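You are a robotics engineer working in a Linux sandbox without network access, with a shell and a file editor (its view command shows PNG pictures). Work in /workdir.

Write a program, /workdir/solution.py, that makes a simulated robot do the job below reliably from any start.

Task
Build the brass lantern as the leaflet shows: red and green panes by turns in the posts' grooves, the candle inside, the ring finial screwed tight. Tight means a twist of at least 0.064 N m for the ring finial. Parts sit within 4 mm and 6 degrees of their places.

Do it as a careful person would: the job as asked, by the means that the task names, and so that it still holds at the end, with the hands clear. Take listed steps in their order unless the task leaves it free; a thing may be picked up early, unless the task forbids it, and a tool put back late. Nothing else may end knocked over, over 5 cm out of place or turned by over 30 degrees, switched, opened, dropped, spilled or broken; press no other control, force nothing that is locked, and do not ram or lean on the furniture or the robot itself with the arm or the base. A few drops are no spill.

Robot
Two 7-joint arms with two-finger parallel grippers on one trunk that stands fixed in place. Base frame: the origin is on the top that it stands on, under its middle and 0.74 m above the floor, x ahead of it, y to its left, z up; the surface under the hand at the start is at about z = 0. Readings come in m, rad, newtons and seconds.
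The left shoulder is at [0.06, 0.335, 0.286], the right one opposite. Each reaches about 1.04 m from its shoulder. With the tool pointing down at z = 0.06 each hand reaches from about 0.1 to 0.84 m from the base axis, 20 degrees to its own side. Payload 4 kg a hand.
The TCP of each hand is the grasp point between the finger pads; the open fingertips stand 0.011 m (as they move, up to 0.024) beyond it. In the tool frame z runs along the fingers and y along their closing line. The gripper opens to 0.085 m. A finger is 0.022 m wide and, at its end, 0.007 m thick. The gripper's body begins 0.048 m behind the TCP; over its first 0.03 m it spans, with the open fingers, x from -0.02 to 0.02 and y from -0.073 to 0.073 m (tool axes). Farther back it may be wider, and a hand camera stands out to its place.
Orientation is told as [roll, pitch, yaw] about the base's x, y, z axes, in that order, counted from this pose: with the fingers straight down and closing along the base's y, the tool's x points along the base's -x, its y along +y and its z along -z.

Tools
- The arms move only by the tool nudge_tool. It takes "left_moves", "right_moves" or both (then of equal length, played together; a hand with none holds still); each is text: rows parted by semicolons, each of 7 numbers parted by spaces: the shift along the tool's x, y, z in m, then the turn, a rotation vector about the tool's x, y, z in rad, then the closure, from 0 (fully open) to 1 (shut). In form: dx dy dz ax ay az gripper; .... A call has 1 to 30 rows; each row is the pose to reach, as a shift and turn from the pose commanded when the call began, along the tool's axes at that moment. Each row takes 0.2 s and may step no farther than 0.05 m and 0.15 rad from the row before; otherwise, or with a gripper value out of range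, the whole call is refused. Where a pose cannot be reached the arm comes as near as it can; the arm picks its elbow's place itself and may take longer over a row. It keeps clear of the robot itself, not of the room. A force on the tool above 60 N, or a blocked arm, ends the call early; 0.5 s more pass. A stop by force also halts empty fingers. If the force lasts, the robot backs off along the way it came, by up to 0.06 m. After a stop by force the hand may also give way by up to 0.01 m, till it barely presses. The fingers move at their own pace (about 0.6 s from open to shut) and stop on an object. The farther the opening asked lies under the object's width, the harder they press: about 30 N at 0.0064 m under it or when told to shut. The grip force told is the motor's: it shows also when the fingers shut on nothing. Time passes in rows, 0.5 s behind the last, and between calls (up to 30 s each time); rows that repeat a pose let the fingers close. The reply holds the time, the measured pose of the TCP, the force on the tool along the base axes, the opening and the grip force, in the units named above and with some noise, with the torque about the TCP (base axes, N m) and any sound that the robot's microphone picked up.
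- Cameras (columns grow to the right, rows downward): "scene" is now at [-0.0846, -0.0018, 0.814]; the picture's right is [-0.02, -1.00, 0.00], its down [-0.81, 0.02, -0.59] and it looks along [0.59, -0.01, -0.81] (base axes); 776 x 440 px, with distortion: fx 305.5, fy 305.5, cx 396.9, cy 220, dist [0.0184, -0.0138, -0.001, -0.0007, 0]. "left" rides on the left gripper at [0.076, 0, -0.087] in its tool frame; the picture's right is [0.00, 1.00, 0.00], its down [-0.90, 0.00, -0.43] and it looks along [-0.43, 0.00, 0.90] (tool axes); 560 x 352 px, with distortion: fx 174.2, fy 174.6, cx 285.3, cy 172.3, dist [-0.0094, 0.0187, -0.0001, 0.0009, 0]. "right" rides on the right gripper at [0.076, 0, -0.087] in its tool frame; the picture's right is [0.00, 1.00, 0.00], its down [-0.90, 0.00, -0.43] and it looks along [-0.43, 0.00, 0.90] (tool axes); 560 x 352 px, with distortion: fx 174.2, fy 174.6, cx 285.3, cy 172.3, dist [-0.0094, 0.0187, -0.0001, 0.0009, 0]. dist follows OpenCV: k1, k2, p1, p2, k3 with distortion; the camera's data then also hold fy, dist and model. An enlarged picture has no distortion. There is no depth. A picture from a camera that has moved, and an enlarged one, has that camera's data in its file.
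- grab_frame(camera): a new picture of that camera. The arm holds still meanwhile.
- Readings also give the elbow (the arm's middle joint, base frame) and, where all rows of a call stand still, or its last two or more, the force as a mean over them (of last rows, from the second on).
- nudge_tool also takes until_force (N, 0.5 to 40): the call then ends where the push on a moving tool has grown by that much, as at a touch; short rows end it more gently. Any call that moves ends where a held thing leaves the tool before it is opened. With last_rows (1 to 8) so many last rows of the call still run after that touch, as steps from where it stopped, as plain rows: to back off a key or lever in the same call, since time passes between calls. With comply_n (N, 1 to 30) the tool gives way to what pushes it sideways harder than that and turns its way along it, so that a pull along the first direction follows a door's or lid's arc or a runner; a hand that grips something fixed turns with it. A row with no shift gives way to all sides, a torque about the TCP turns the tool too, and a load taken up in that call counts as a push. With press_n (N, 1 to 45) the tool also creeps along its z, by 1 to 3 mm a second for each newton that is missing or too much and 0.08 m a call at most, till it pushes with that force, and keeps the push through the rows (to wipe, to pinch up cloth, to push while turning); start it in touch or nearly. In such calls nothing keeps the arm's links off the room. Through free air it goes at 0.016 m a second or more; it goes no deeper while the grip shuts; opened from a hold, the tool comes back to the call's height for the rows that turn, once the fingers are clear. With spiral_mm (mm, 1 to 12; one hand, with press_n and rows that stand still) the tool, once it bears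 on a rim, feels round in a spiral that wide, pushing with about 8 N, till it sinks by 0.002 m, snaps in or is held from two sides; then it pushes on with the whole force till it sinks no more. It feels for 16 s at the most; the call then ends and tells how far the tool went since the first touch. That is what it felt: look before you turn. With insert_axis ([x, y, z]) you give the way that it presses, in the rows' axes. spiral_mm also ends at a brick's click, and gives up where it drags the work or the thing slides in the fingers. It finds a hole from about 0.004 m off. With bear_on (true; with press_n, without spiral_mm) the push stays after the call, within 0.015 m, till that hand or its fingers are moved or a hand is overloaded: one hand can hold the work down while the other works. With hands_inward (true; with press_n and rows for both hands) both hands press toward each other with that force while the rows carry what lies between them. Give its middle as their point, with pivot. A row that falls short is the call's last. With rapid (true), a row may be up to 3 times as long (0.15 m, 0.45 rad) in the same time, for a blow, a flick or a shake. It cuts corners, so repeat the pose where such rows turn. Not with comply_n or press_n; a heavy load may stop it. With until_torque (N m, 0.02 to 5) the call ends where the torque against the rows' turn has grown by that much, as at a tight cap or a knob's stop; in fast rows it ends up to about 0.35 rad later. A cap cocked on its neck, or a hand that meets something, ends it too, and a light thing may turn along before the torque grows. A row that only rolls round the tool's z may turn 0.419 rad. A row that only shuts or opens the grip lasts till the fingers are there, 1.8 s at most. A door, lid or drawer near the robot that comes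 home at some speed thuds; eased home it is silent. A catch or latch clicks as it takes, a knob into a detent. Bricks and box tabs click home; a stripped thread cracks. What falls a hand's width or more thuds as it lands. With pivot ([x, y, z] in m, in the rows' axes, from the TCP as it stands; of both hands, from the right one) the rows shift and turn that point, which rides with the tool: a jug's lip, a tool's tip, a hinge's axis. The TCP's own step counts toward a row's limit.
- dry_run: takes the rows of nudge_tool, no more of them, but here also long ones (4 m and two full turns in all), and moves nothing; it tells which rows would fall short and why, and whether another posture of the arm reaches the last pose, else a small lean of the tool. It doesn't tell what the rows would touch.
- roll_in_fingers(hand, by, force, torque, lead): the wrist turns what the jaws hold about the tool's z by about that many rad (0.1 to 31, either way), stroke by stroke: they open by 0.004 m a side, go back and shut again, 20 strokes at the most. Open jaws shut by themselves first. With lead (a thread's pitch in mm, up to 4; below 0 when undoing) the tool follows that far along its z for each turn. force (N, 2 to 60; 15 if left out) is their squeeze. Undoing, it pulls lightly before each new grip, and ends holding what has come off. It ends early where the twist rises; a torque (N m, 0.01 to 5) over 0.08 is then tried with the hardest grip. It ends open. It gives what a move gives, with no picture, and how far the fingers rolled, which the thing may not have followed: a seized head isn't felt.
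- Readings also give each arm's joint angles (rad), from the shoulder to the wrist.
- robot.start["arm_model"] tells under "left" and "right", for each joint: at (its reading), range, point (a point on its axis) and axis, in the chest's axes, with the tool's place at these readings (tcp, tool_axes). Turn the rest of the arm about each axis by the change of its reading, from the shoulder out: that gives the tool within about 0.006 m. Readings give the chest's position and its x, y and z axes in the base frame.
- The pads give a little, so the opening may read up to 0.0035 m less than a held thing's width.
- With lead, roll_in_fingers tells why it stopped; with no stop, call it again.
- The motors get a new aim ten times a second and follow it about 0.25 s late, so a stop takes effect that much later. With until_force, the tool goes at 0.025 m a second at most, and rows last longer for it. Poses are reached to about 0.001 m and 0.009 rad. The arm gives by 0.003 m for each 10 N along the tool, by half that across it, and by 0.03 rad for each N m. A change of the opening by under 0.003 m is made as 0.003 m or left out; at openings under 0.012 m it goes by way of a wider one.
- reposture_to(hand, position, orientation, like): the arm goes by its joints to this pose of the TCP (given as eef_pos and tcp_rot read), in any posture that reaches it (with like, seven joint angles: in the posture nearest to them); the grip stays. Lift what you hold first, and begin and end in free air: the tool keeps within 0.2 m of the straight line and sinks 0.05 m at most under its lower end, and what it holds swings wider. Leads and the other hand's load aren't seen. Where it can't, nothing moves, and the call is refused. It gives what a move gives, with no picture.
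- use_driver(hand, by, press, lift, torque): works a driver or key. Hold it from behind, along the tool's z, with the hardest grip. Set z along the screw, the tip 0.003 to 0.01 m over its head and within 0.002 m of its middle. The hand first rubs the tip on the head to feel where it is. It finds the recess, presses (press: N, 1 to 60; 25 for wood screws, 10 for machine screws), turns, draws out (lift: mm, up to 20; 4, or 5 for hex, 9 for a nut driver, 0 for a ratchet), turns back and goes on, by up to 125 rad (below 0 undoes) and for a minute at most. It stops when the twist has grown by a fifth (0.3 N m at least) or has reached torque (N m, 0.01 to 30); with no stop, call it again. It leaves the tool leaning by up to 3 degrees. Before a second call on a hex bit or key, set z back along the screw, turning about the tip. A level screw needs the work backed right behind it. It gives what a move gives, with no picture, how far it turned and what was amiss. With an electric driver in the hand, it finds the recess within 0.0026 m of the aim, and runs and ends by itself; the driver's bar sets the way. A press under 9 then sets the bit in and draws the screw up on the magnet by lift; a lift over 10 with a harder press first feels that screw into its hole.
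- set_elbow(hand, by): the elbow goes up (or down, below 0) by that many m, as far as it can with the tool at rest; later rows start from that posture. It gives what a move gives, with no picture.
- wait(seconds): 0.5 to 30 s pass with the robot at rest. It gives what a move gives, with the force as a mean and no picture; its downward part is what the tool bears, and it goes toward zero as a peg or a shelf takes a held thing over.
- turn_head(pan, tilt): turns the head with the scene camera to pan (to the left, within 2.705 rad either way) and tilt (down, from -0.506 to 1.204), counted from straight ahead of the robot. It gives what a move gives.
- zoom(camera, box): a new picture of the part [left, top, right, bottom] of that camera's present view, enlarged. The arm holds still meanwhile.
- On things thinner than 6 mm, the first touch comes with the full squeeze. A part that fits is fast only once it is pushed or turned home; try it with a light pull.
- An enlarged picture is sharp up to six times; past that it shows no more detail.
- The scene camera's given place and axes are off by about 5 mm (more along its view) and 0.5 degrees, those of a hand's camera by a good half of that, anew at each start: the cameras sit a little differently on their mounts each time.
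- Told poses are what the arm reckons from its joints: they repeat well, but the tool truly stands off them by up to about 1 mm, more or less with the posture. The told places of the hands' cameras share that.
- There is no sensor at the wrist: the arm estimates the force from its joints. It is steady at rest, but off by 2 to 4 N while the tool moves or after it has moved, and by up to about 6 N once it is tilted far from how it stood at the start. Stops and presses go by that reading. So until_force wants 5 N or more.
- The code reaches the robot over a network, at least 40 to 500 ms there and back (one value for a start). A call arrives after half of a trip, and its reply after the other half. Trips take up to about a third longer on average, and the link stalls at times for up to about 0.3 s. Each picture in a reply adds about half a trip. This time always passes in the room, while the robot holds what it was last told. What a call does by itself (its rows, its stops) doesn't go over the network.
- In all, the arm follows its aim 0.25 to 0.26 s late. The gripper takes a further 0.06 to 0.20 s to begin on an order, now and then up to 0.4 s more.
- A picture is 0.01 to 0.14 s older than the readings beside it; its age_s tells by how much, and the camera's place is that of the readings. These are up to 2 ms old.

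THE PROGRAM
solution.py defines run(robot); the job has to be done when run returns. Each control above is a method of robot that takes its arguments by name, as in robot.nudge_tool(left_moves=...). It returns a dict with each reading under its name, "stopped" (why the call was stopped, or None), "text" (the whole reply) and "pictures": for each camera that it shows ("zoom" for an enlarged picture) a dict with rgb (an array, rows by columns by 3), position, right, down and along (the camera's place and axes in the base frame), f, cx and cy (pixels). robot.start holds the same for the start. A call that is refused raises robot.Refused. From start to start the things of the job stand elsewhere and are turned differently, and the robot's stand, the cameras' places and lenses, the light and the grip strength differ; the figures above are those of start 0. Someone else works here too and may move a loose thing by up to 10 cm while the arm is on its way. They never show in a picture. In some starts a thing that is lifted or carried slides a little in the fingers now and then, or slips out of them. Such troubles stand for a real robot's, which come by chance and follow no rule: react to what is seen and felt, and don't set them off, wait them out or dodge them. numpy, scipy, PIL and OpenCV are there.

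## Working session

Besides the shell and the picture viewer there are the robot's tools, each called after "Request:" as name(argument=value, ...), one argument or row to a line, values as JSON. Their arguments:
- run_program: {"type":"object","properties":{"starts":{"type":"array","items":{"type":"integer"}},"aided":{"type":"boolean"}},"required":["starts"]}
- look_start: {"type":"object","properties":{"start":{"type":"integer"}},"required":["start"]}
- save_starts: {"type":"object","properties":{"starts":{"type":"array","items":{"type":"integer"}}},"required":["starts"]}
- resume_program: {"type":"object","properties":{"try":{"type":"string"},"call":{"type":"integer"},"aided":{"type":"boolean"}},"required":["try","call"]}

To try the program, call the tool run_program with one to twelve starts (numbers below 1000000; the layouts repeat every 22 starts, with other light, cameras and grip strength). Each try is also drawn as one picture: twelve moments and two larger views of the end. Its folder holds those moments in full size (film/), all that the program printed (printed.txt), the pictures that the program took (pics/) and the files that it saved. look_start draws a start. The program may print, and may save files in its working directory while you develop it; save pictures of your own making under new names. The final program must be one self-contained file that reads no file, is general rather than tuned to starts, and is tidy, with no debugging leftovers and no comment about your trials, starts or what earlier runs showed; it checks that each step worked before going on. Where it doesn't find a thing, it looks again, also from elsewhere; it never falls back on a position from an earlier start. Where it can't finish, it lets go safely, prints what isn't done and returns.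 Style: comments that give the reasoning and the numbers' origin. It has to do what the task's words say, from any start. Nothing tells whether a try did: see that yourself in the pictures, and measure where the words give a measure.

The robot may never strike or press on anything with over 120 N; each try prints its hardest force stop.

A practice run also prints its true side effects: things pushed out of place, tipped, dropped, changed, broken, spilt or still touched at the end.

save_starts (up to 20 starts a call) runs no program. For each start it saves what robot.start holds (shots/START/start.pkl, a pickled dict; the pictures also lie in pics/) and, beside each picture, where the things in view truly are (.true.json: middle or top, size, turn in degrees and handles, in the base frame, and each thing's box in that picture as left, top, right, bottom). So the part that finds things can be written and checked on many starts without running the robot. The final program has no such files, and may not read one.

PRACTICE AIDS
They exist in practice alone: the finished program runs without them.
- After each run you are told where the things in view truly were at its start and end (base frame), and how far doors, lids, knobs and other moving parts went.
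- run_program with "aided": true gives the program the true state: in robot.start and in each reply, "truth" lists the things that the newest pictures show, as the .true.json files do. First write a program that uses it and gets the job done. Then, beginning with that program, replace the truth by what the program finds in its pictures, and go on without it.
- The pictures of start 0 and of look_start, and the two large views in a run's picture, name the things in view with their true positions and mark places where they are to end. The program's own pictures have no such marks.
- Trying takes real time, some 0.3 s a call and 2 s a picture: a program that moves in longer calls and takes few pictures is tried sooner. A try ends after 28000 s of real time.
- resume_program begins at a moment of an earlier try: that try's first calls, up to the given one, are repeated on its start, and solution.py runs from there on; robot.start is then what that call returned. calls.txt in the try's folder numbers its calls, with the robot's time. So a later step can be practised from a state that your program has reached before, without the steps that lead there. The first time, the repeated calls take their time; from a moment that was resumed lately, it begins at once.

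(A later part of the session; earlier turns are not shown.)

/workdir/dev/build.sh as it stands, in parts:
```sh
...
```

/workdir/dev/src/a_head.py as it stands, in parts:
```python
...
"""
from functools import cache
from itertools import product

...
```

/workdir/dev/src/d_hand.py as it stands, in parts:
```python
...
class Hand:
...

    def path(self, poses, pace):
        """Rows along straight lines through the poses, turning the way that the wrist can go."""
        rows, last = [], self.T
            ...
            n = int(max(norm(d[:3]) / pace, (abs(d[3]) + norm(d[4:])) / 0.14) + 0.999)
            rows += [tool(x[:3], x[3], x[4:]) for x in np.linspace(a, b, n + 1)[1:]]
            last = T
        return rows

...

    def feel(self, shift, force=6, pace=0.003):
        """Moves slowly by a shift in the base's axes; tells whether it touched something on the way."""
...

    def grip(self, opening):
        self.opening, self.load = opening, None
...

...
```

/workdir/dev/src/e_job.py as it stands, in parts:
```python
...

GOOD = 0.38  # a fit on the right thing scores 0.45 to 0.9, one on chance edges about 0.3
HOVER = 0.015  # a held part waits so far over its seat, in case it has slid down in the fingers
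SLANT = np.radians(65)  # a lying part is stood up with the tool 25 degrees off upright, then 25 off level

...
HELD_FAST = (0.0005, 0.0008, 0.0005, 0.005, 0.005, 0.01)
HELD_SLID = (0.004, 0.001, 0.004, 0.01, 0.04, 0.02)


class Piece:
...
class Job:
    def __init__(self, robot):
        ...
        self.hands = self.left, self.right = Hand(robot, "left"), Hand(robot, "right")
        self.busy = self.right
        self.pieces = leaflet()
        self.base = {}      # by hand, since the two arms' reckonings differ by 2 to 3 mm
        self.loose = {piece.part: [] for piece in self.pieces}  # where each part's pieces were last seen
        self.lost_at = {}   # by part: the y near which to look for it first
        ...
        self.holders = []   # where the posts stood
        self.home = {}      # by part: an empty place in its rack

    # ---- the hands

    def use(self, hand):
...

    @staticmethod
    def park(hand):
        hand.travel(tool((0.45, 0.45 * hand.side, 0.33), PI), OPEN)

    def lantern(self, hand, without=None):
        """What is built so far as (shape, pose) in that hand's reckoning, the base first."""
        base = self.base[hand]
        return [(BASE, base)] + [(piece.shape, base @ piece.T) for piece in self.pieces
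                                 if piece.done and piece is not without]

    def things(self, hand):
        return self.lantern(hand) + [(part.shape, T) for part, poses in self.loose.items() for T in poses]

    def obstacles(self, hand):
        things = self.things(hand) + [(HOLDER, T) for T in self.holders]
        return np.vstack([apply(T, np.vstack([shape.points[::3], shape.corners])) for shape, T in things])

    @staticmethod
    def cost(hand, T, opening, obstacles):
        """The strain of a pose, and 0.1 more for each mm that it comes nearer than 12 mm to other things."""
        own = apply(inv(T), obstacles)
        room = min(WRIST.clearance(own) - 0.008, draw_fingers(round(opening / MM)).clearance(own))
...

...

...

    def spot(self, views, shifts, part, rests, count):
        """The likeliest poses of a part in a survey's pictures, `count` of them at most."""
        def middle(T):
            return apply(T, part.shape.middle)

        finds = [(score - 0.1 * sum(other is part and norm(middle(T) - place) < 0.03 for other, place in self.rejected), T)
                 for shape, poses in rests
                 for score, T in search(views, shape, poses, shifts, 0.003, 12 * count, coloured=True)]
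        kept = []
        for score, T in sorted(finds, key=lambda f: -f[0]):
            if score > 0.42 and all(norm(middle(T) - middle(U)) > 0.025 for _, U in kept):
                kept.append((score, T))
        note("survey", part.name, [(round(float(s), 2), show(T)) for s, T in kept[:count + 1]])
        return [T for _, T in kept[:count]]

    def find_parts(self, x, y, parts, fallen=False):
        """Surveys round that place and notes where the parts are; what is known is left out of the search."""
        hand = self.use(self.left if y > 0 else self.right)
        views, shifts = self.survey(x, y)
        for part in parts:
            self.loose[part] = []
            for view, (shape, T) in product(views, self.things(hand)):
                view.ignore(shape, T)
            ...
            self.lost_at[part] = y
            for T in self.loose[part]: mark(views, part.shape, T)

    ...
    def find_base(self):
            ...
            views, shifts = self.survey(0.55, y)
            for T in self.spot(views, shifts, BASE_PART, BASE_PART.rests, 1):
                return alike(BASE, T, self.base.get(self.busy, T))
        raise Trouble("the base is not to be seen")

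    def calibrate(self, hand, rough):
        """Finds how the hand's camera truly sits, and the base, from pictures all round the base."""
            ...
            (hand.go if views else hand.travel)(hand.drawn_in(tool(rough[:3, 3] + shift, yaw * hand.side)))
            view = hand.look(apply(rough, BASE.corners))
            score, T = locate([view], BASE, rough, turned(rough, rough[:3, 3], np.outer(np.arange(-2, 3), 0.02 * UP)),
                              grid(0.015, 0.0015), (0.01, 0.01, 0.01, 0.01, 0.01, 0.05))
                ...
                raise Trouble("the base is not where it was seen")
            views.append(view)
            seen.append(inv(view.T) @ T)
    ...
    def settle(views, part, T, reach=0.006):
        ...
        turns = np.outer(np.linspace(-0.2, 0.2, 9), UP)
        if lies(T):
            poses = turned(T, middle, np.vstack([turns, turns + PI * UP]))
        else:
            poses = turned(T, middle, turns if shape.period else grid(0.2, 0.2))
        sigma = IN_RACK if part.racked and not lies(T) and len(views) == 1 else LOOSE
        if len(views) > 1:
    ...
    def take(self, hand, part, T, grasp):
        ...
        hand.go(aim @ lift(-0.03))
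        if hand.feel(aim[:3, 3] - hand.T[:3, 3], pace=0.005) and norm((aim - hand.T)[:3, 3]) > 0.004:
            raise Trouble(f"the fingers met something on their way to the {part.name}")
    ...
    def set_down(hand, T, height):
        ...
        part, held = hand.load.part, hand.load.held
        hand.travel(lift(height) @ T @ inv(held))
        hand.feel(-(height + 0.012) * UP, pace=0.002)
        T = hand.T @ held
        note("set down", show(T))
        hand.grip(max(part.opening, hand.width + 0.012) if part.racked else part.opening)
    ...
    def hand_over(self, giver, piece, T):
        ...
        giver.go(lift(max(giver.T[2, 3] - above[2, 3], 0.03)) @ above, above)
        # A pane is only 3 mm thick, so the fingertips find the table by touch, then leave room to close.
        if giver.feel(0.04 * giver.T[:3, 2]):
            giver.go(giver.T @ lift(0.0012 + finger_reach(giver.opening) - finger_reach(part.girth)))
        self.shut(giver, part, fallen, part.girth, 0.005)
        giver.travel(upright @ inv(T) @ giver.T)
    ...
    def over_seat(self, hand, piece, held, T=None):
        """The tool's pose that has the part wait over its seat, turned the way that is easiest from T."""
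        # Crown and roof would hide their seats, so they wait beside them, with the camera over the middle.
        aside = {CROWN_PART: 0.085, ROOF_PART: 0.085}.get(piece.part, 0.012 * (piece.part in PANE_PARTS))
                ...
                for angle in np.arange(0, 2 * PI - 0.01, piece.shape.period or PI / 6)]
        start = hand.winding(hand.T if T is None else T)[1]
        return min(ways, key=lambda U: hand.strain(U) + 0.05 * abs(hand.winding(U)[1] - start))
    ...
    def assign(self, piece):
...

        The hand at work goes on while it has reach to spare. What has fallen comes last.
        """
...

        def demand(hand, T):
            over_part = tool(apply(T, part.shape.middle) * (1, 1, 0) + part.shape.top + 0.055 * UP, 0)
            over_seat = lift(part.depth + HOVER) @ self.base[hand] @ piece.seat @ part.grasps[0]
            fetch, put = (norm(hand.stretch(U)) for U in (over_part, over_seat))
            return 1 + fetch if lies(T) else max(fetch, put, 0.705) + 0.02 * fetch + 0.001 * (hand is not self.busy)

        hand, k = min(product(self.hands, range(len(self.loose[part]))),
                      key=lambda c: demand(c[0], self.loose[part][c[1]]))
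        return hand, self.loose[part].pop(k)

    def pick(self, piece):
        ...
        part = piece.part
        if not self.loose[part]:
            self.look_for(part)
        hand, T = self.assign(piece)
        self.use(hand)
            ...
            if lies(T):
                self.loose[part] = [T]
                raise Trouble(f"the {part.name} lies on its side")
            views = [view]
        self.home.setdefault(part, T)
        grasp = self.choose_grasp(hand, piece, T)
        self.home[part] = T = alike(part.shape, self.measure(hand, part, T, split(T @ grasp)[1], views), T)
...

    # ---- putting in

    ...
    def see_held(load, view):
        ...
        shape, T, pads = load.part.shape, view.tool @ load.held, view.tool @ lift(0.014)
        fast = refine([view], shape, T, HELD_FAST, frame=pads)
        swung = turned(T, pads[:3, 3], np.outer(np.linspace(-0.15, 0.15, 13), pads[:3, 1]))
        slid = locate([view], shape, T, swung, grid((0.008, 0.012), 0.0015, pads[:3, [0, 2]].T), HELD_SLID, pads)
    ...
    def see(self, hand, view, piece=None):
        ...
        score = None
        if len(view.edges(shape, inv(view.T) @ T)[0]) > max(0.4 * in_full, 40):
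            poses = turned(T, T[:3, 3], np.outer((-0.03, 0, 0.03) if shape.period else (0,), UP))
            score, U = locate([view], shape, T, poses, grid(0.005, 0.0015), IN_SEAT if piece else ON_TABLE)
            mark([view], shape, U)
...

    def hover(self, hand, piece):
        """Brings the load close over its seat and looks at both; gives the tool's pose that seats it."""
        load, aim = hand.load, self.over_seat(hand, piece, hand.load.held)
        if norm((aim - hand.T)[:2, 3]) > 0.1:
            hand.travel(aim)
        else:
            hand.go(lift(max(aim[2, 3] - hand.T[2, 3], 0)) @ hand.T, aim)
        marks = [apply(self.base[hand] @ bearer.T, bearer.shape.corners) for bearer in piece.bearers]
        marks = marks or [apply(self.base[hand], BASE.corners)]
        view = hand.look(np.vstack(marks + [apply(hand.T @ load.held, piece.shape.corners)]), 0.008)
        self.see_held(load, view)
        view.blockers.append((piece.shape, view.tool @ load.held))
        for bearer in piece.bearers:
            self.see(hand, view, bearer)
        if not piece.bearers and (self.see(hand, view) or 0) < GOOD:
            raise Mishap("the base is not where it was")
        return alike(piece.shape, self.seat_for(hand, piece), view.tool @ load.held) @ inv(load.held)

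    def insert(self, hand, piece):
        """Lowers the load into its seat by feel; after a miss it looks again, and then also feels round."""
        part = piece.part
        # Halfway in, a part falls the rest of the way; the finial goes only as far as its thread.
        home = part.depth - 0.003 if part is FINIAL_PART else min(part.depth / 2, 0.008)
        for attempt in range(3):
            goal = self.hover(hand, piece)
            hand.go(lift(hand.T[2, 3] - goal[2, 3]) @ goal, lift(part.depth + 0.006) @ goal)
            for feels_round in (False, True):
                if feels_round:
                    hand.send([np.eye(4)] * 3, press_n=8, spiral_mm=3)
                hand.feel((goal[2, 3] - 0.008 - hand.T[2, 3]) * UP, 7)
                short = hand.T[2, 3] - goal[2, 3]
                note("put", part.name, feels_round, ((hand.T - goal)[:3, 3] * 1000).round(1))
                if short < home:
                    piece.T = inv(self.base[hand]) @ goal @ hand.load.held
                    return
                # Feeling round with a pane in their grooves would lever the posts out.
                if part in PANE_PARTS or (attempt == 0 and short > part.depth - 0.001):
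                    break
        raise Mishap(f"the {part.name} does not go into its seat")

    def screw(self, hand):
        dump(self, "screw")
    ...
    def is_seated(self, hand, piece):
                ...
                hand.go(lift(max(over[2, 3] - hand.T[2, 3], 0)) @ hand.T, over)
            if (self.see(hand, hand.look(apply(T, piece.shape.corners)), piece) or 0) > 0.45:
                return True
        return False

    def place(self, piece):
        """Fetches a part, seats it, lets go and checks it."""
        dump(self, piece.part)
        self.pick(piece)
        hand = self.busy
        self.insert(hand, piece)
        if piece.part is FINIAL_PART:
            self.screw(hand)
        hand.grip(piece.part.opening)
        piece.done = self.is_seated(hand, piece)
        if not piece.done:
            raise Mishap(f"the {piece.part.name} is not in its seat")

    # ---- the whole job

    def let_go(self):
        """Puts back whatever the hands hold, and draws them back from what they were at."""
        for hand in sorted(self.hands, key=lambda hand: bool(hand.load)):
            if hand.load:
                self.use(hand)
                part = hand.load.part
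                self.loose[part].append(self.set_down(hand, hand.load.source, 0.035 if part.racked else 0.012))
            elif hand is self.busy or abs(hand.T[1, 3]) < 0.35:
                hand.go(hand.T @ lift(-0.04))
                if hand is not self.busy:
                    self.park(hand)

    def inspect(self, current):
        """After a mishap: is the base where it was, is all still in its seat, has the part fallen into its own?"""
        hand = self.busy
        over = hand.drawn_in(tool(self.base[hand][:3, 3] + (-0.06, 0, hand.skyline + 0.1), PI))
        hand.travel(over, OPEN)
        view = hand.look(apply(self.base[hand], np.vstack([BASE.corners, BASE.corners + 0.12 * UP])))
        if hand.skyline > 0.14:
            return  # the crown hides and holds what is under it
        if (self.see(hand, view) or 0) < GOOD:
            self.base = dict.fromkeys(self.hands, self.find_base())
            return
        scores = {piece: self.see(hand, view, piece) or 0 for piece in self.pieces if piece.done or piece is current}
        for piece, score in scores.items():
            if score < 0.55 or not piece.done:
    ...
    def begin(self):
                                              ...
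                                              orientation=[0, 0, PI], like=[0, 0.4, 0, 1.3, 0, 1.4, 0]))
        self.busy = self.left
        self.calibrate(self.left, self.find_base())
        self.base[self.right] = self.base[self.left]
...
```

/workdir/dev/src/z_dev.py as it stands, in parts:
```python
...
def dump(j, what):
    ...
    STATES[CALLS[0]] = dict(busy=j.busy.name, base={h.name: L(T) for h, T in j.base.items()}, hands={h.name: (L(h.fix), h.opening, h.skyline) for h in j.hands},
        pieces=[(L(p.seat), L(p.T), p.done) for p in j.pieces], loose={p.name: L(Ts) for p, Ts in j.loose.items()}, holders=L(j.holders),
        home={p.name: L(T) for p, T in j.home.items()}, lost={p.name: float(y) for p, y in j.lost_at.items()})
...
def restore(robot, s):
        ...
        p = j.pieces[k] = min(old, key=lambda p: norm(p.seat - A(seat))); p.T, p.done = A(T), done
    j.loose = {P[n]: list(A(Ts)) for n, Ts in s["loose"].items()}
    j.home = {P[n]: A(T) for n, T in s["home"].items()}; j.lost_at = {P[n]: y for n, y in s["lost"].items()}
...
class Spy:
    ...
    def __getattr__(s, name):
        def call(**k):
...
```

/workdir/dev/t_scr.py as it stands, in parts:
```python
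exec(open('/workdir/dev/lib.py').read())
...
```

```bash
cd /workdir && cp -r dev/src dev/src_018 && python3 - <<'E'
def sub(s,a,b,n=1):
    assert s.count(a)>=1,a
    assert n!=1 or s.count(a)==1,('many',a)
    return s.replace(a,b)
def cut(s,a,b,new):
    i=s.index(a); j=s.index(b,i); return s[:i]+new+s[j:]
p='dev/src/d_hand.py'; s=open(p).read()
s=sub(s,'''    def path(self, poses, pace):
        """Rows along straight lines through the poses, turning the way that the wrist can go."""''','''    def path(self, poses, pace, rest=0):
        """Rows along straight lines through the poses, turning the way that the wrist can go."""''')
s=sub(s,"np.linspace(a, b, n + 1)[1:]]\n","np.linspace(a, b, n + 1)[1:]] + [T] * rest\n")
s=cut(s,"    def feel(self","    def grip(",'''    def feel(self, *poses, force=7, pace=0.003):
        """Moves slowly through the poses; tells whether it touched something on the way.

        The force reading is off by up to 4 N in motion, hence the 7 N. The arm lags, so it rests
        for a row at each pose.
        """
        length = sum(norm((b - a)[:3, 3]) for a, b in zip((self.T,) + poses, poses))
        rows = self.path(poses, max(pace, length / (30 - 3 * len(poses))), rest=1)
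        return bool(self.send([inv(self.T) @ T for T in rows], until_force=force)["stopped"])

''')
open(p,'w').write(s)

p='dev/src/e_job.py'; s=open(p).read()
s=sub(s,"GOOD = 0.38  # a fit on the right thing scores 0.45 to 0.9, one on chance edges about 0.3\n",
"GOOD = 0.38  # a fit on the right thing scores 0.45 to 0.9, one on chance edges about 0.3\nCLEAR = 0.54  # in a survey, folds of cloth and the leaflet's drawings score up to about this\n")
s=sub(s,"HELD_SLID = (0.004, 0.001, 0.004, 0.01, 0.04, 0.02)\n","HELD_SLID = (0.004, 0.001, 0.004, 0.01, 0.04, 0.02)\nHELD_TOUCHED = (0.005, 0.001, 0.0005, 0.005, 0.008, 0.01)\n")
s=sub(s,"# where each part's pieces were last seen","# by part: (score, pose) as last seen")
s=sub(s,"        self.home = {}      # by part: an empty place in its rack\n","        self.home = {}      # by part: an empty place in its rack\n        self.shaken = False  # whether what is built has to be looked over\n        self.dropped = None  # the piece that was last let go of without being seen in its seat\n")
s=sub(s,"for part, poses in self.loose.items() for T in poses]","for part, finds in self.loose.items() for _, T in finds]")
s=cut(s,"    def spot(self","    def find_parts(",'''    def spot(self, views, shifts, part, rests, count):
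        """The likeliest poses of a part in a survey's pictures as (score, pose), `count` of them at most.

        A place where a closer look found nothing counts less, and after a second time not at all.
        """
        def near(T, place):
            return norm(apply(T, part.shape.middle) - place) < 0.027

        finds = []
        for shape, poses in rests:
            for score, T in search(views, shape, poses, shifts, 0.003, 12 * count, coloured=True):
                doubts = sum(other is part and near(T, place) for other, place in self.rejected)
                if score > 0.42 and doubts < 2:
                    finds.append((score - 0.1 * doubts, T))
        kept = []
        for score, T in sorted(finds, key=lambda f: -f[0]):
            if not any(near(T, apply(U, part.shape.middle)) for _, U in kept):
                kept.append((score, T))
        note("survey", part.name, [(round(float(s), 2), show(T)) for s, T in kept[:count + 1]])
        return kept[:count]

''')
s=sub(s,"for T in self.loose[part]: mark(views","for _, T in self.loose[part]: mark(views")
s=sub(s,"for T in self.spot(views, shifts, BASE_PART","for _, T in self.spot(views, shifts, BASE_PART")
s=sub(s,'''    def calibrate(self, hand, rough):''','''    @staticmethod
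    def see_base(hand, rough):
        """A close picture of the base, which may be 15 mm and 2 degrees off; gives it and the base's pose."""
        view = hand.look(apply(rough, BASE.corners))
        score, T = locate([view], BASE, rough, turned(rough, rough[:3, 3], np.outer(np.arange(-2, 3), 0.02 * UP)),
                          grid(0.015, 0.0015), (0.01, 0.01, 0.01, 0.01, 0.01, 0.05))
        note("cal", round(score, 2), show(T))
        if score < GOOD:
            raise Trouble("the base is not where it was seen")
        return view, T

    def follow_base(self):
        """Finds the base anew after it has been moved."""
        hand, rough = self.busy, self.find_base()
        hand.travel(hand.drawn_in(tool(rough[:3, 3] + (-0.04, 0, 0.2), PI)))
        view, T = self.see_base(hand, rough)
        _, T = refine([view], BASE, rough, (0.02, 0.02) + ON_TABLE[2:], start=T)
        moved = T @ inv(self.base[hand])
        self.base = {hand: moved @ base for hand, base in self.base.items()}

    def calibrate(self, hand, rough):''')
s=cut(s,"            view = hand.look(apply(rough, BASE.corners))\n            score, T = locate","            views.append(view)","            view, T = self.see_base(hand, rough)\n")
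s=sub(s,'''        if lies(T):
            poses = turned(T, middle, np.vstack([turns, turns + PI * UP]))
''','''        if lies(T):
            poses = turned(T, middle, np.vstack([turns, turns + PI * UP]))
        elif part is POST_PART:  # from afar it does not show which way a post faces
            poses = turned(T, middle, np.outer(np.arange(-PI, PI, 0.1), UP))
''')
s=sub(s,"if hand.feel(aim[:3, 3] - hand.T[:3, 3], pace=0.005) and","if hand.feel(aim, pace=0.005) and")
s=cut(s,"        hand.travel(lift(height) @ T @ inv(held))\n","        T = hand.T @ held\n",'''        goal = T @ inv(held)
        hand.travel(lift(height) @ goal)
        hand.feel(lift(0.7 * height) @ goal, lift(-0.012) @ goal, pace=0.002)
        if part.racked and hand.T[2, 3] > goal[2, 3] + 0.008:  # it stands on the rim of its holder
            hand.feel_round()
            hand.feel(lift(goal[2, 3] - 0.012 - hand.T[2, 3]) @ hand.T)
''')
s=cut(s,"        # A pane is only 3 mm thick, so the fingertips find","        self.shut(giver",'''        # A pane is only 3 mm thick: the fingertips, which advance as they close, must end just above its lower face.
        if giver.feel(T @ grasp @ lift(0 if part is POST_PART else -0.0015)):
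            giver.go(giver.T @ lift(0.0012 + finger_reach(giver.opening) - finger_reach(part.girth)))
''')
s=cut(s,"        # Crown and roof would hide their seats","        start = hand.winding(",'''        # Pane, crown and roof would hide their seats, so they wait beside them.
        above = lift(piece.part.depth + HOVER) @ self.seat_for(hand, piece)
        above = above @ pose((0, -0.016 * (piece.part in PANE_PARTS), 0))
        aside = pose((-0.085 * (piece.part in (CROWN_PART, ROOF_PART)), 0, 0))
        ways = [above @ turn(angle) @ inv(held) @ aside
                for angle in np.arange(0, 2 * PI - 0.01, piece.shape.period or PI / 6)]
''')
s=sub(s,"What has fallen comes last.","What has fallen or is in doubt comes last.")
s=sub(s,"        def demand(hand, T):\n","        def demand(hand, score, T):\n")
s=sub(s,"            return 1 + fetch if lies(T) else max(fetch, put, 0.705) + 0.02 * fetch + 0.001 * (hand is not self.busy)\n",
"""            reach = 1 + fetch if lies(T) else max(fetch, put, 0.705) + 0.02 * fetch + 0.001 * (hand is not self.busy)
            return reach + 50 * max(CLEAR - score, 0)
""")
s=sub(s,"demand(c[0], self.loose[part][c[1]]))\n        return hand, self.loose[part].pop(k)","demand(c[0], *self.loose[part][c[1]]))\n        return hand, self.loose[part].pop(k)[1]")
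s=sub(s,"""        if not self.loose[part]:
            self.look_for(part)
        hand, T = self.assign""","""        if all(score < CLEAR for score, _ in self.loose[part]):
            self.look_for(part)
        hand, T = self.assign""")
s=sub(s,"                self.loose[part] = [T]\n","                self.loose[part] = [(1, T)]\n")
s=cut(s,"        self.home.setdefault(part, T)\n","    # ---- putting in",'''        T = self.measure(hand, part, T, split(T @ self.choose_grasp(hand, piece, T))[1], views)
        self.home[part] = T
        self.take(hand, part, T, self.choose_grasp(hand, piece, T))

''')
s=sub(s,"        fast = refine([view], shape, T, HELD_FAST, frame=pads)\n","        fast = refine([view], shape, T, HELD_FAST, frame=pads)\n")
s=sub(s,"        if len(view.edges(shape, inv(view.T) @ T)[0]) > max(0.4 * in_full, 40):","        if len(view.edges(shape, inv(view.T) @ T)[0]) > np.clip(0.4 * in_full, 40, 150):")
s=sub(s,"grid(0.005, 0.0015), IN_SEAT if piece","grid(0.0046, 0.0015), IN_SEAT if piece")
s=cut(s,"    def hover(self","    def screw(",'''    def hover(self, hand, piece):
        """Brings the load close over its seat and looks at both; gives the view."""
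        load, aim = hand.load, self.over_seat(hand, piece, hand.load.held)
        if norm((aim - hand.T)[:2, 3]) > 0.1:
            hand.travel(aim)
        else:
            hand.go(lift(max(aim[2, 3] - hand.T[2, 3], 0)) @ hand.T, aim)
        marks = [apply(self.base[hand] @ bearer.T, bearer.shape.corners) for bearer in piece.bearers]
        marks = marks or [apply(self.base[hand], BASE.corners)]
        view = hand.look(np.vstack(marks + [apply(hand.T @ load.held, piece.shape.corners)]), 0.008)
        if piece.part not in PANE_PARTS:
            self.see_held(load, view)
        view.blockers.append((piece.shape, view.tool @ load.held))
        for bearer in piece.bearers:
            self.see(hand, view, bearer)
        if not piece.bearers and (self.see(hand, view) or 0) < GOOD:
            raise Mishap("the base is not where it was")
        view.blockers.pop()
        return view

    @staticmethod
    def feed_pane(hand, view, seat, attempt):
        """Gets a pane's foot into the two grooves; tells whether it is in.

        The grooves leave it only 0.8 mm either way along its width, but the posts lean aside at a
        touch. So it is tilted by 12 degrees, which makes one corner 10 mm lower than the other.
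        That corner goes in 3 mm short of its post and then nudges the post away, which makes as
        much room for the other corner.
        """
        load = hand.load

        def foot(along, height, tilt=0.0, across=0.0):
            return seat @ pose((along, across, load.part.depth + height), (0, tilt, 0)) @ inv(load.held)

        side = min((1, -1), key=lambda side: hand.strain(foot(0, 0.012, 0.21 * side)))
        # Seen edge on, a slide down in the fingers looks like one along them; a touch on a post tells which.
        if not hand.feel(foot(-0.012 * side, HOVER - 0.002), foot(-0.012 * side, -0.012), pace=0.002):
            return False
        sunk = seat[2, 3] + load.part.depth - (hand.T @ load.held)[2, 3]
        T, pads = lift(sunk) @ view.tool @ load.held, view.tool @ lift(0.014)
        score, U = locate([view], load.part.shape, T, [T], grid((0.012, 0), 0.001, pads[:3, [0, 2]].T), HELD_TOUCHED, pads)
        load.held = inv(view.tool) @ (U if score > GOOD else T)
        note("touched", round(sunk * 1000, 1), round(score, 2), (load.held[:3, 3] * 1000).round(1))
        mark([view], load.part.shape, U)
        # Later tries allow for an error across the groove, which is 4 mm wider than the pane is thick.
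        across, tilt = (0, 0, 0.002, -0.002)[attempt % 4], 0.21 * side
        hand.go(lift(0.012) @ hand.T, foot(-0.003 * side, 0.011, tilt, across))
        return not hand.feel(foot(-0.003 * side, 0.008, tilt, across), foot(-0.003 * side, -0.0005, tilt, across),
                             foot(0.0027 * side, -0.0005, tilt, across), foot(0.0027 * side, -0.007, 0, across),
                             foot(0, -0.013))

    def insert(self, hand, piece):
        """Lowers the load into its seat by feel; after a miss it looks again, and then also feels round."""
        part, load = piece.part, hand.load
        # Halfway in, a part falls the rest of the way; the finial goes only as far as its thread.
        home = part.depth - 0.003 if part is FINIAL_PART else min(part.depth / 2, 0.008)
        for attempt in range(6):
            view = self.hover(hand, piece)
            seat = alike(piece.shape, self.seat_for(hand, piece), view.tool @ load.held)
            if part in PANE_PARTS and not self.feed_pane(hand, view, seat, attempt):
                note("not fed", ((hand.T @ load.held - seat)[:3, 3] * 1000).round(1))
                continue
            goal = seat @ inv(load.held)
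            if part in PANE_PARTS:
                hand.feel(lift(-0.008) @ goal)
            else:
                hand.go(lift(hand.T[2, 3] - goal[2, 3]) @ goal, lift(part.depth + 0.008) @ goal)
                hand.feel(lift(part.depth + 0.004) @ goal, lift(-0.008) @ goal)
                short = hand.T[2, 3] - goal[2, 3]
                if short > home and (attempt or short < part.depth - 0.001):
                    note("put first", part.name, ((hand.T - goal)[:3, 3] * 1000).round(1))
                    hand.feel_round()
                    hand.feel(lift(goal[2, 3] - 0.008 - hand.T[2, 3]) @ hand.T)
            note("put", part.name, ((hand.T - goal)[:3, 3] * 1000).round(1))
            if hand.T[2, 3] - goal[2, 3] < home:
                piece.T = inv(self.base[hand]) @ seat
                return
        raise Mishap(f"the {part.name} does not go into its seat")

''')
s=sub(s,"            if (self.see(hand, hand.look(apply(T, piece.shape.corners)), piece) or 0) > 0.45:\n",
"""            # The grooves and the ledge alone look a little like a pane; a true one scores over 0.7.
            least = 0.6 if piece.part in PANE_PARTS else 0.45
            if (self.see(hand, hand.look(apply(T, piece.shape.corners)), piece) or 0) > least:
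""")
s=s[:s.index("    def place(self")]+'''    def place(self, piece):
        """Fetches a part, seats it, lets go and checks it."""
        dump(self, piece.part)
        self.pick(piece)
        hand, self.dropped = self.busy, piece
        self.insert(hand, piece)
        if piece.part is FINIAL_PART:
            self.screw(hand)
        hand.grip(piece.part.opening)
        piece.done = self.is_seated(hand, piece)
        if not piece.done:
            raise Mishap(f"the {piece.part.name} is not in its seat")
        self.dropped = None
        for hand in self.hands:
            hand.skyline = max(hand.skyline, apply(piece.seat, piece.shape.top)[2])

    # ---- the whole job

    def let_go(self):
        """Puts back whatever the hands hold, and draws them back from what they were at."""
        for hand in sorted(self.hands, key=lambda hand: bool(hand.load)):
            if hand.load:
                self.use(hand)
                part, source, self.dropped = hand.load.part, hand.load.source, None
                self.set_down(hand, source, 0.035 if part.racked else 0.012)
                self.lost_at[part] = source[1, 3]
            elif hand is self.busy or abs(hand.T[1, 3]) < 0.35:
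                hand.go(hand.drawn_in(hand.T @ lift(-0.04)) if hand.T[2, 3] > 0.25 else hand.T @ lift(-0.04))
                if hand is not self.busy:
                    self.park(hand)

    def inspect(self):
        """After a mishap: is the base where it was, is all still in its seat, has the part fallen into its own?"""
        hand = self.busy
        pieces = [piece for piece in self.pieces if piece.done or piece is self.dropped]
        if hand.skyline > 0.14:
            pieces = [piece for piece in pieces if piece.seat[2, 3] > 0.1]  # the crown hides and holds the rest
        hand.travel(hand.drawn_in(tool(self.base[hand][:3, 3] + (-0.06, 0, hand.skyline + 0.1), PI)), OPEN)
        view = hand.look(apply(self.base[hand], np.vstack([BASE.corners, BASE.corners + hand.skyline * UP])))
        base_seen = (self.see(hand, view) or 0) > GOOD
        sure = [piece for piece in pieces if piece.done and (self.see(hand, view, piece) or 0) > 0.55]
        if not base_seen and not sure and hand.skyline < 0.14:
            self.follow_base()
        for piece in pieces:
            if piece not in sure:
                piece.done = self.is_seated(hand, piece)
        self.dropped = None

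    def persist(self, step, *arguments):
        """Runs a step until it works, ten times at most; after trouble it first lets go and looks over the work."""
        for attempt in range(10):
            try:
                if attempt:
                    self.let_go()
                if self.shaken and len(self.base) == 2:
                    self.inspect()
                self.shaken = False
                return step(*arguments)
            except (Trouble, self.robot.Refused) as trouble:
                print(f"Trouble: {trouble}.")
                note("TROUBLE", trouble)
                self.shaken |= isinstance(trouble, Mishap)
                if self.dropped:
                    self.lost_at[self.dropped.part] = self.busy.T[1, 3]
        raise Trouble("the same step failed ten times")

    def turn_hands(self):
        """Turns the hands so that their cameras look back over the table, which they then can see all of."""
        for hand in self.hands:
            hand.go(lift(max(0.36 - hand.T[2, 3], 0)) @ hand.T)
            hand.read(self.robot.reposture_to(hand=hand.name, position=[0.5, 0.38 * hand.side, 0.36],
                                              orientation=[0, 0, PI], like=[0, 0.4, 0, 1.3, 0, 1.4, 0]))

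    def take_stock(self, hand, y, parts):
        """Calibrates a hand's camera on the base, and finds the parts on that hand's side."""
        self.use(hand)
        self.calibrate(hand, self.find_base())
        self.find_parts(0.55, y, parts)

    def secure_finial(self):
        """The finial lies on its side and could roll off the table, so it is stood up before all else."""
        if not self.loose[FINIAL_PART]:
            self.look_for(FINIAL_PART)
        _, T = self.loose[FINIAL_PART].pop()
        self.loose[FINIAL_PART] = [(1, self.raise_up(self.use(self.right), FINIAL_PART, T))]

    def undone(self):
        return [piece for piece in self.pieces if not piece.done]

    def place_next(self):
        for piece in self.undone()[:1]:
            self.place(piece)

    def build(self):
        self.persist(self.turn_hands)
        self.persist(self.take_stock, self.left, 0.26, [CROWN_PART, *PANE_PARTS])
        self.persist(self.take_stock, self.right, -0.33, [POST_PART, ROOF_PART, CANDLE_PART, CUP_PART, FINIAL_PART])
        self.holders = [T for _, T in self.loose[POST_PART]]
        # The far sockets come first, while the left hand still has posts within its reach.
        self.pieces[2:8] = sorted(self.pieces[2:8], key=lambda post: -norm(self.right.stretch(self.base[self.right] @ post.seat)))
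        self.persist(self.secure_finial)
        self.carry_on()

    def carry_on(self):
        for _ in range(2 * len(self.pieces)):
            if self.undone():
                self.persist(self.place_next)
        self.persist(self.park, self.busy)


def run(robot):
    job = Job(robot)
    try:
        job.build()
    except Trouble:
        with suppress(Trouble):
            job.persist(lambda: (job.let_go(), job.park(job.busy)))
    if job.undone():
        print("Not done:", ", ".join(piece.part.name for piece in job.undone()))
'''
s=sub(s,"        self.busy = self.right\n","        self.busy = self.left\n")
s=sub(s,"return alike(BASE, T, self.base.get(self.busy, T))","return alike(BASE, T, next(iter(self.base.values()), T))")
open(p,'w').write(s)

p='dev/src/d_hand.py'; s=open(p).read()
s=sub(s,"    def grip(",'''    def feel_round(self):
        """Presses lightly on a rim and circles until the load sinks in."""
        self.send([np.eye(4)] * 3, press_n=8, spiral_mm=3)

    def grip(''')
open(p,'w').write(s)
p='dev/src/a_head.py'; s=open(p).read()
s=sub(s,"from functools import cache\n","from contextlib import suppress\nfrom functools import cache\n")
open(p,'w').write(s)
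p='dev/src/z_dev.py'; s=open(p).read()
s=sub(s,"loose={p.name: L(Ts) for p, Ts in j.loose.items()}","loose={p.name: L([T for _, T in Ts]) for p, Ts in j.loose.items()}")
s=sub(s,"j.loose = {P[n]: list(A(Ts)) for","j.loose = {P[n]: [(0.7, T) for T in A(Ts)] for")
s=sub(s,'"F", r[h + "_ft_force"],','"F", r[h + "_ft_force"], "M", r[h + "_ft_torque"],')
open(p,'w').write(s)
E
cat > dev/mk.py <<'E'
# mk.py extra.py name=run:call ... → writes dev/src/t_gen.py with the states as literals
import sys,pickle
out=''
for a in sys.argv[2:]:
    n,r=a.split('='); r,c=r.split(':'); out+=f"{n} = {pickle.load(open(f'/workdir/runs/{r}/states.pkl','rb'))[int(c)]!r}\n"
open('/workdir/dev/src/t_gen.py','w').write(out+open('/workdir/dev/src/'+sys.argv[1]).read())
E
cat > dev/src/t_a.py <<'E'
def angles(j, h, tag):
    base = j.base[h]; v = h.look(apply(lift(0.12) @ base, np.vstack([CROWN.corners, [(0, 0, 0.145)]])), 0.003); r = []
    for shape, z in ((CROWN, .12), (ROOF, .134), (draw_finial(True), .208)):
        T = base @ lift(z); fin = shape.name == 'finial'
        poses = turned(T, T[:3, 3], np.outer(np.arange(0, PI, .1) if fin else np.arange(-.3, .11, .03), UP))
        s, U = locate([v], shape, T, poses, grid(0.005, 0.0015), (0.003, 0.003, 0.001 if fin else 0.0005, 0.01, 0.01, 5)); mark([v], shape, U)
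        r.append((s, inv(base) @ U))
    note(tag, "tool %.1f" % np.degrees(split(h.T)[1]), " | ".join("%.2f %s" % (s, show(U)) for s, U in r))
    return [yaw_of(U) for s, U in r]
def run(robot):
    if robot.start["clock"] < 500:
        j = restore(robot, S6)
        while j.undone()[0].part is not ROOF_PART: j.persist(j.place_next)
        j.park(j.busy); return
    j = restore(robot, S3); h = j.right; h.opening = 0.042
    def tz(D, tag):
        r = h.send([D] * 4); note(tag, "M", r["right_ft_torque"], "F", r["right_ft_force"]); return r["right_ft_torque"][2]
    h.go(tool(h.T[:3, 3], PI)); angles(j, h, "start")
    for a in (0.1, -0.1, 0.03, -0.03, 0.1): z0 = tz(turn(a), "free %.2f" % a)
    h.grip(0); tz(np.eye(4), "gripped"); angles(j, h, "gripped")
    for k in range(24):
        z = tz(turn(0.05), "on"); angles(j, h, "on")
        if abs(z - z0) > 0.13: break
    for k in range(12):
        tz(turn(-0.04), "back")
        if angles(j, h, "back")[0] > -0.01: break
    h.grip(0.05); tz(np.eye(4), "open"); angles(j, h, "open")
    h.go(lift(0.06) @ h.T); angles(j, h, "up"); j.park(h)
E
python3 dev/mk.py t_a.py S3=018_start3:324 S6=018_start6:164 && dev/build.sh t_gen.py && sed -n '162,165p' runs/018_start6/calls.txt && sed -n '328,330p' runs/018_start3/calls.txt; python3 -m pyflakes solution.py 2>&1 | head
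```

```text
162 298.9 s nudge_tool
163 300.1 s nudge_tool
164 300.2 s zoom
165 304.6 s nudge_tool
328 654.2 s zoom
329 713.5 s roll_in_fingers
330 713.6 s zoom
python3.13: No module named pyflakes
```

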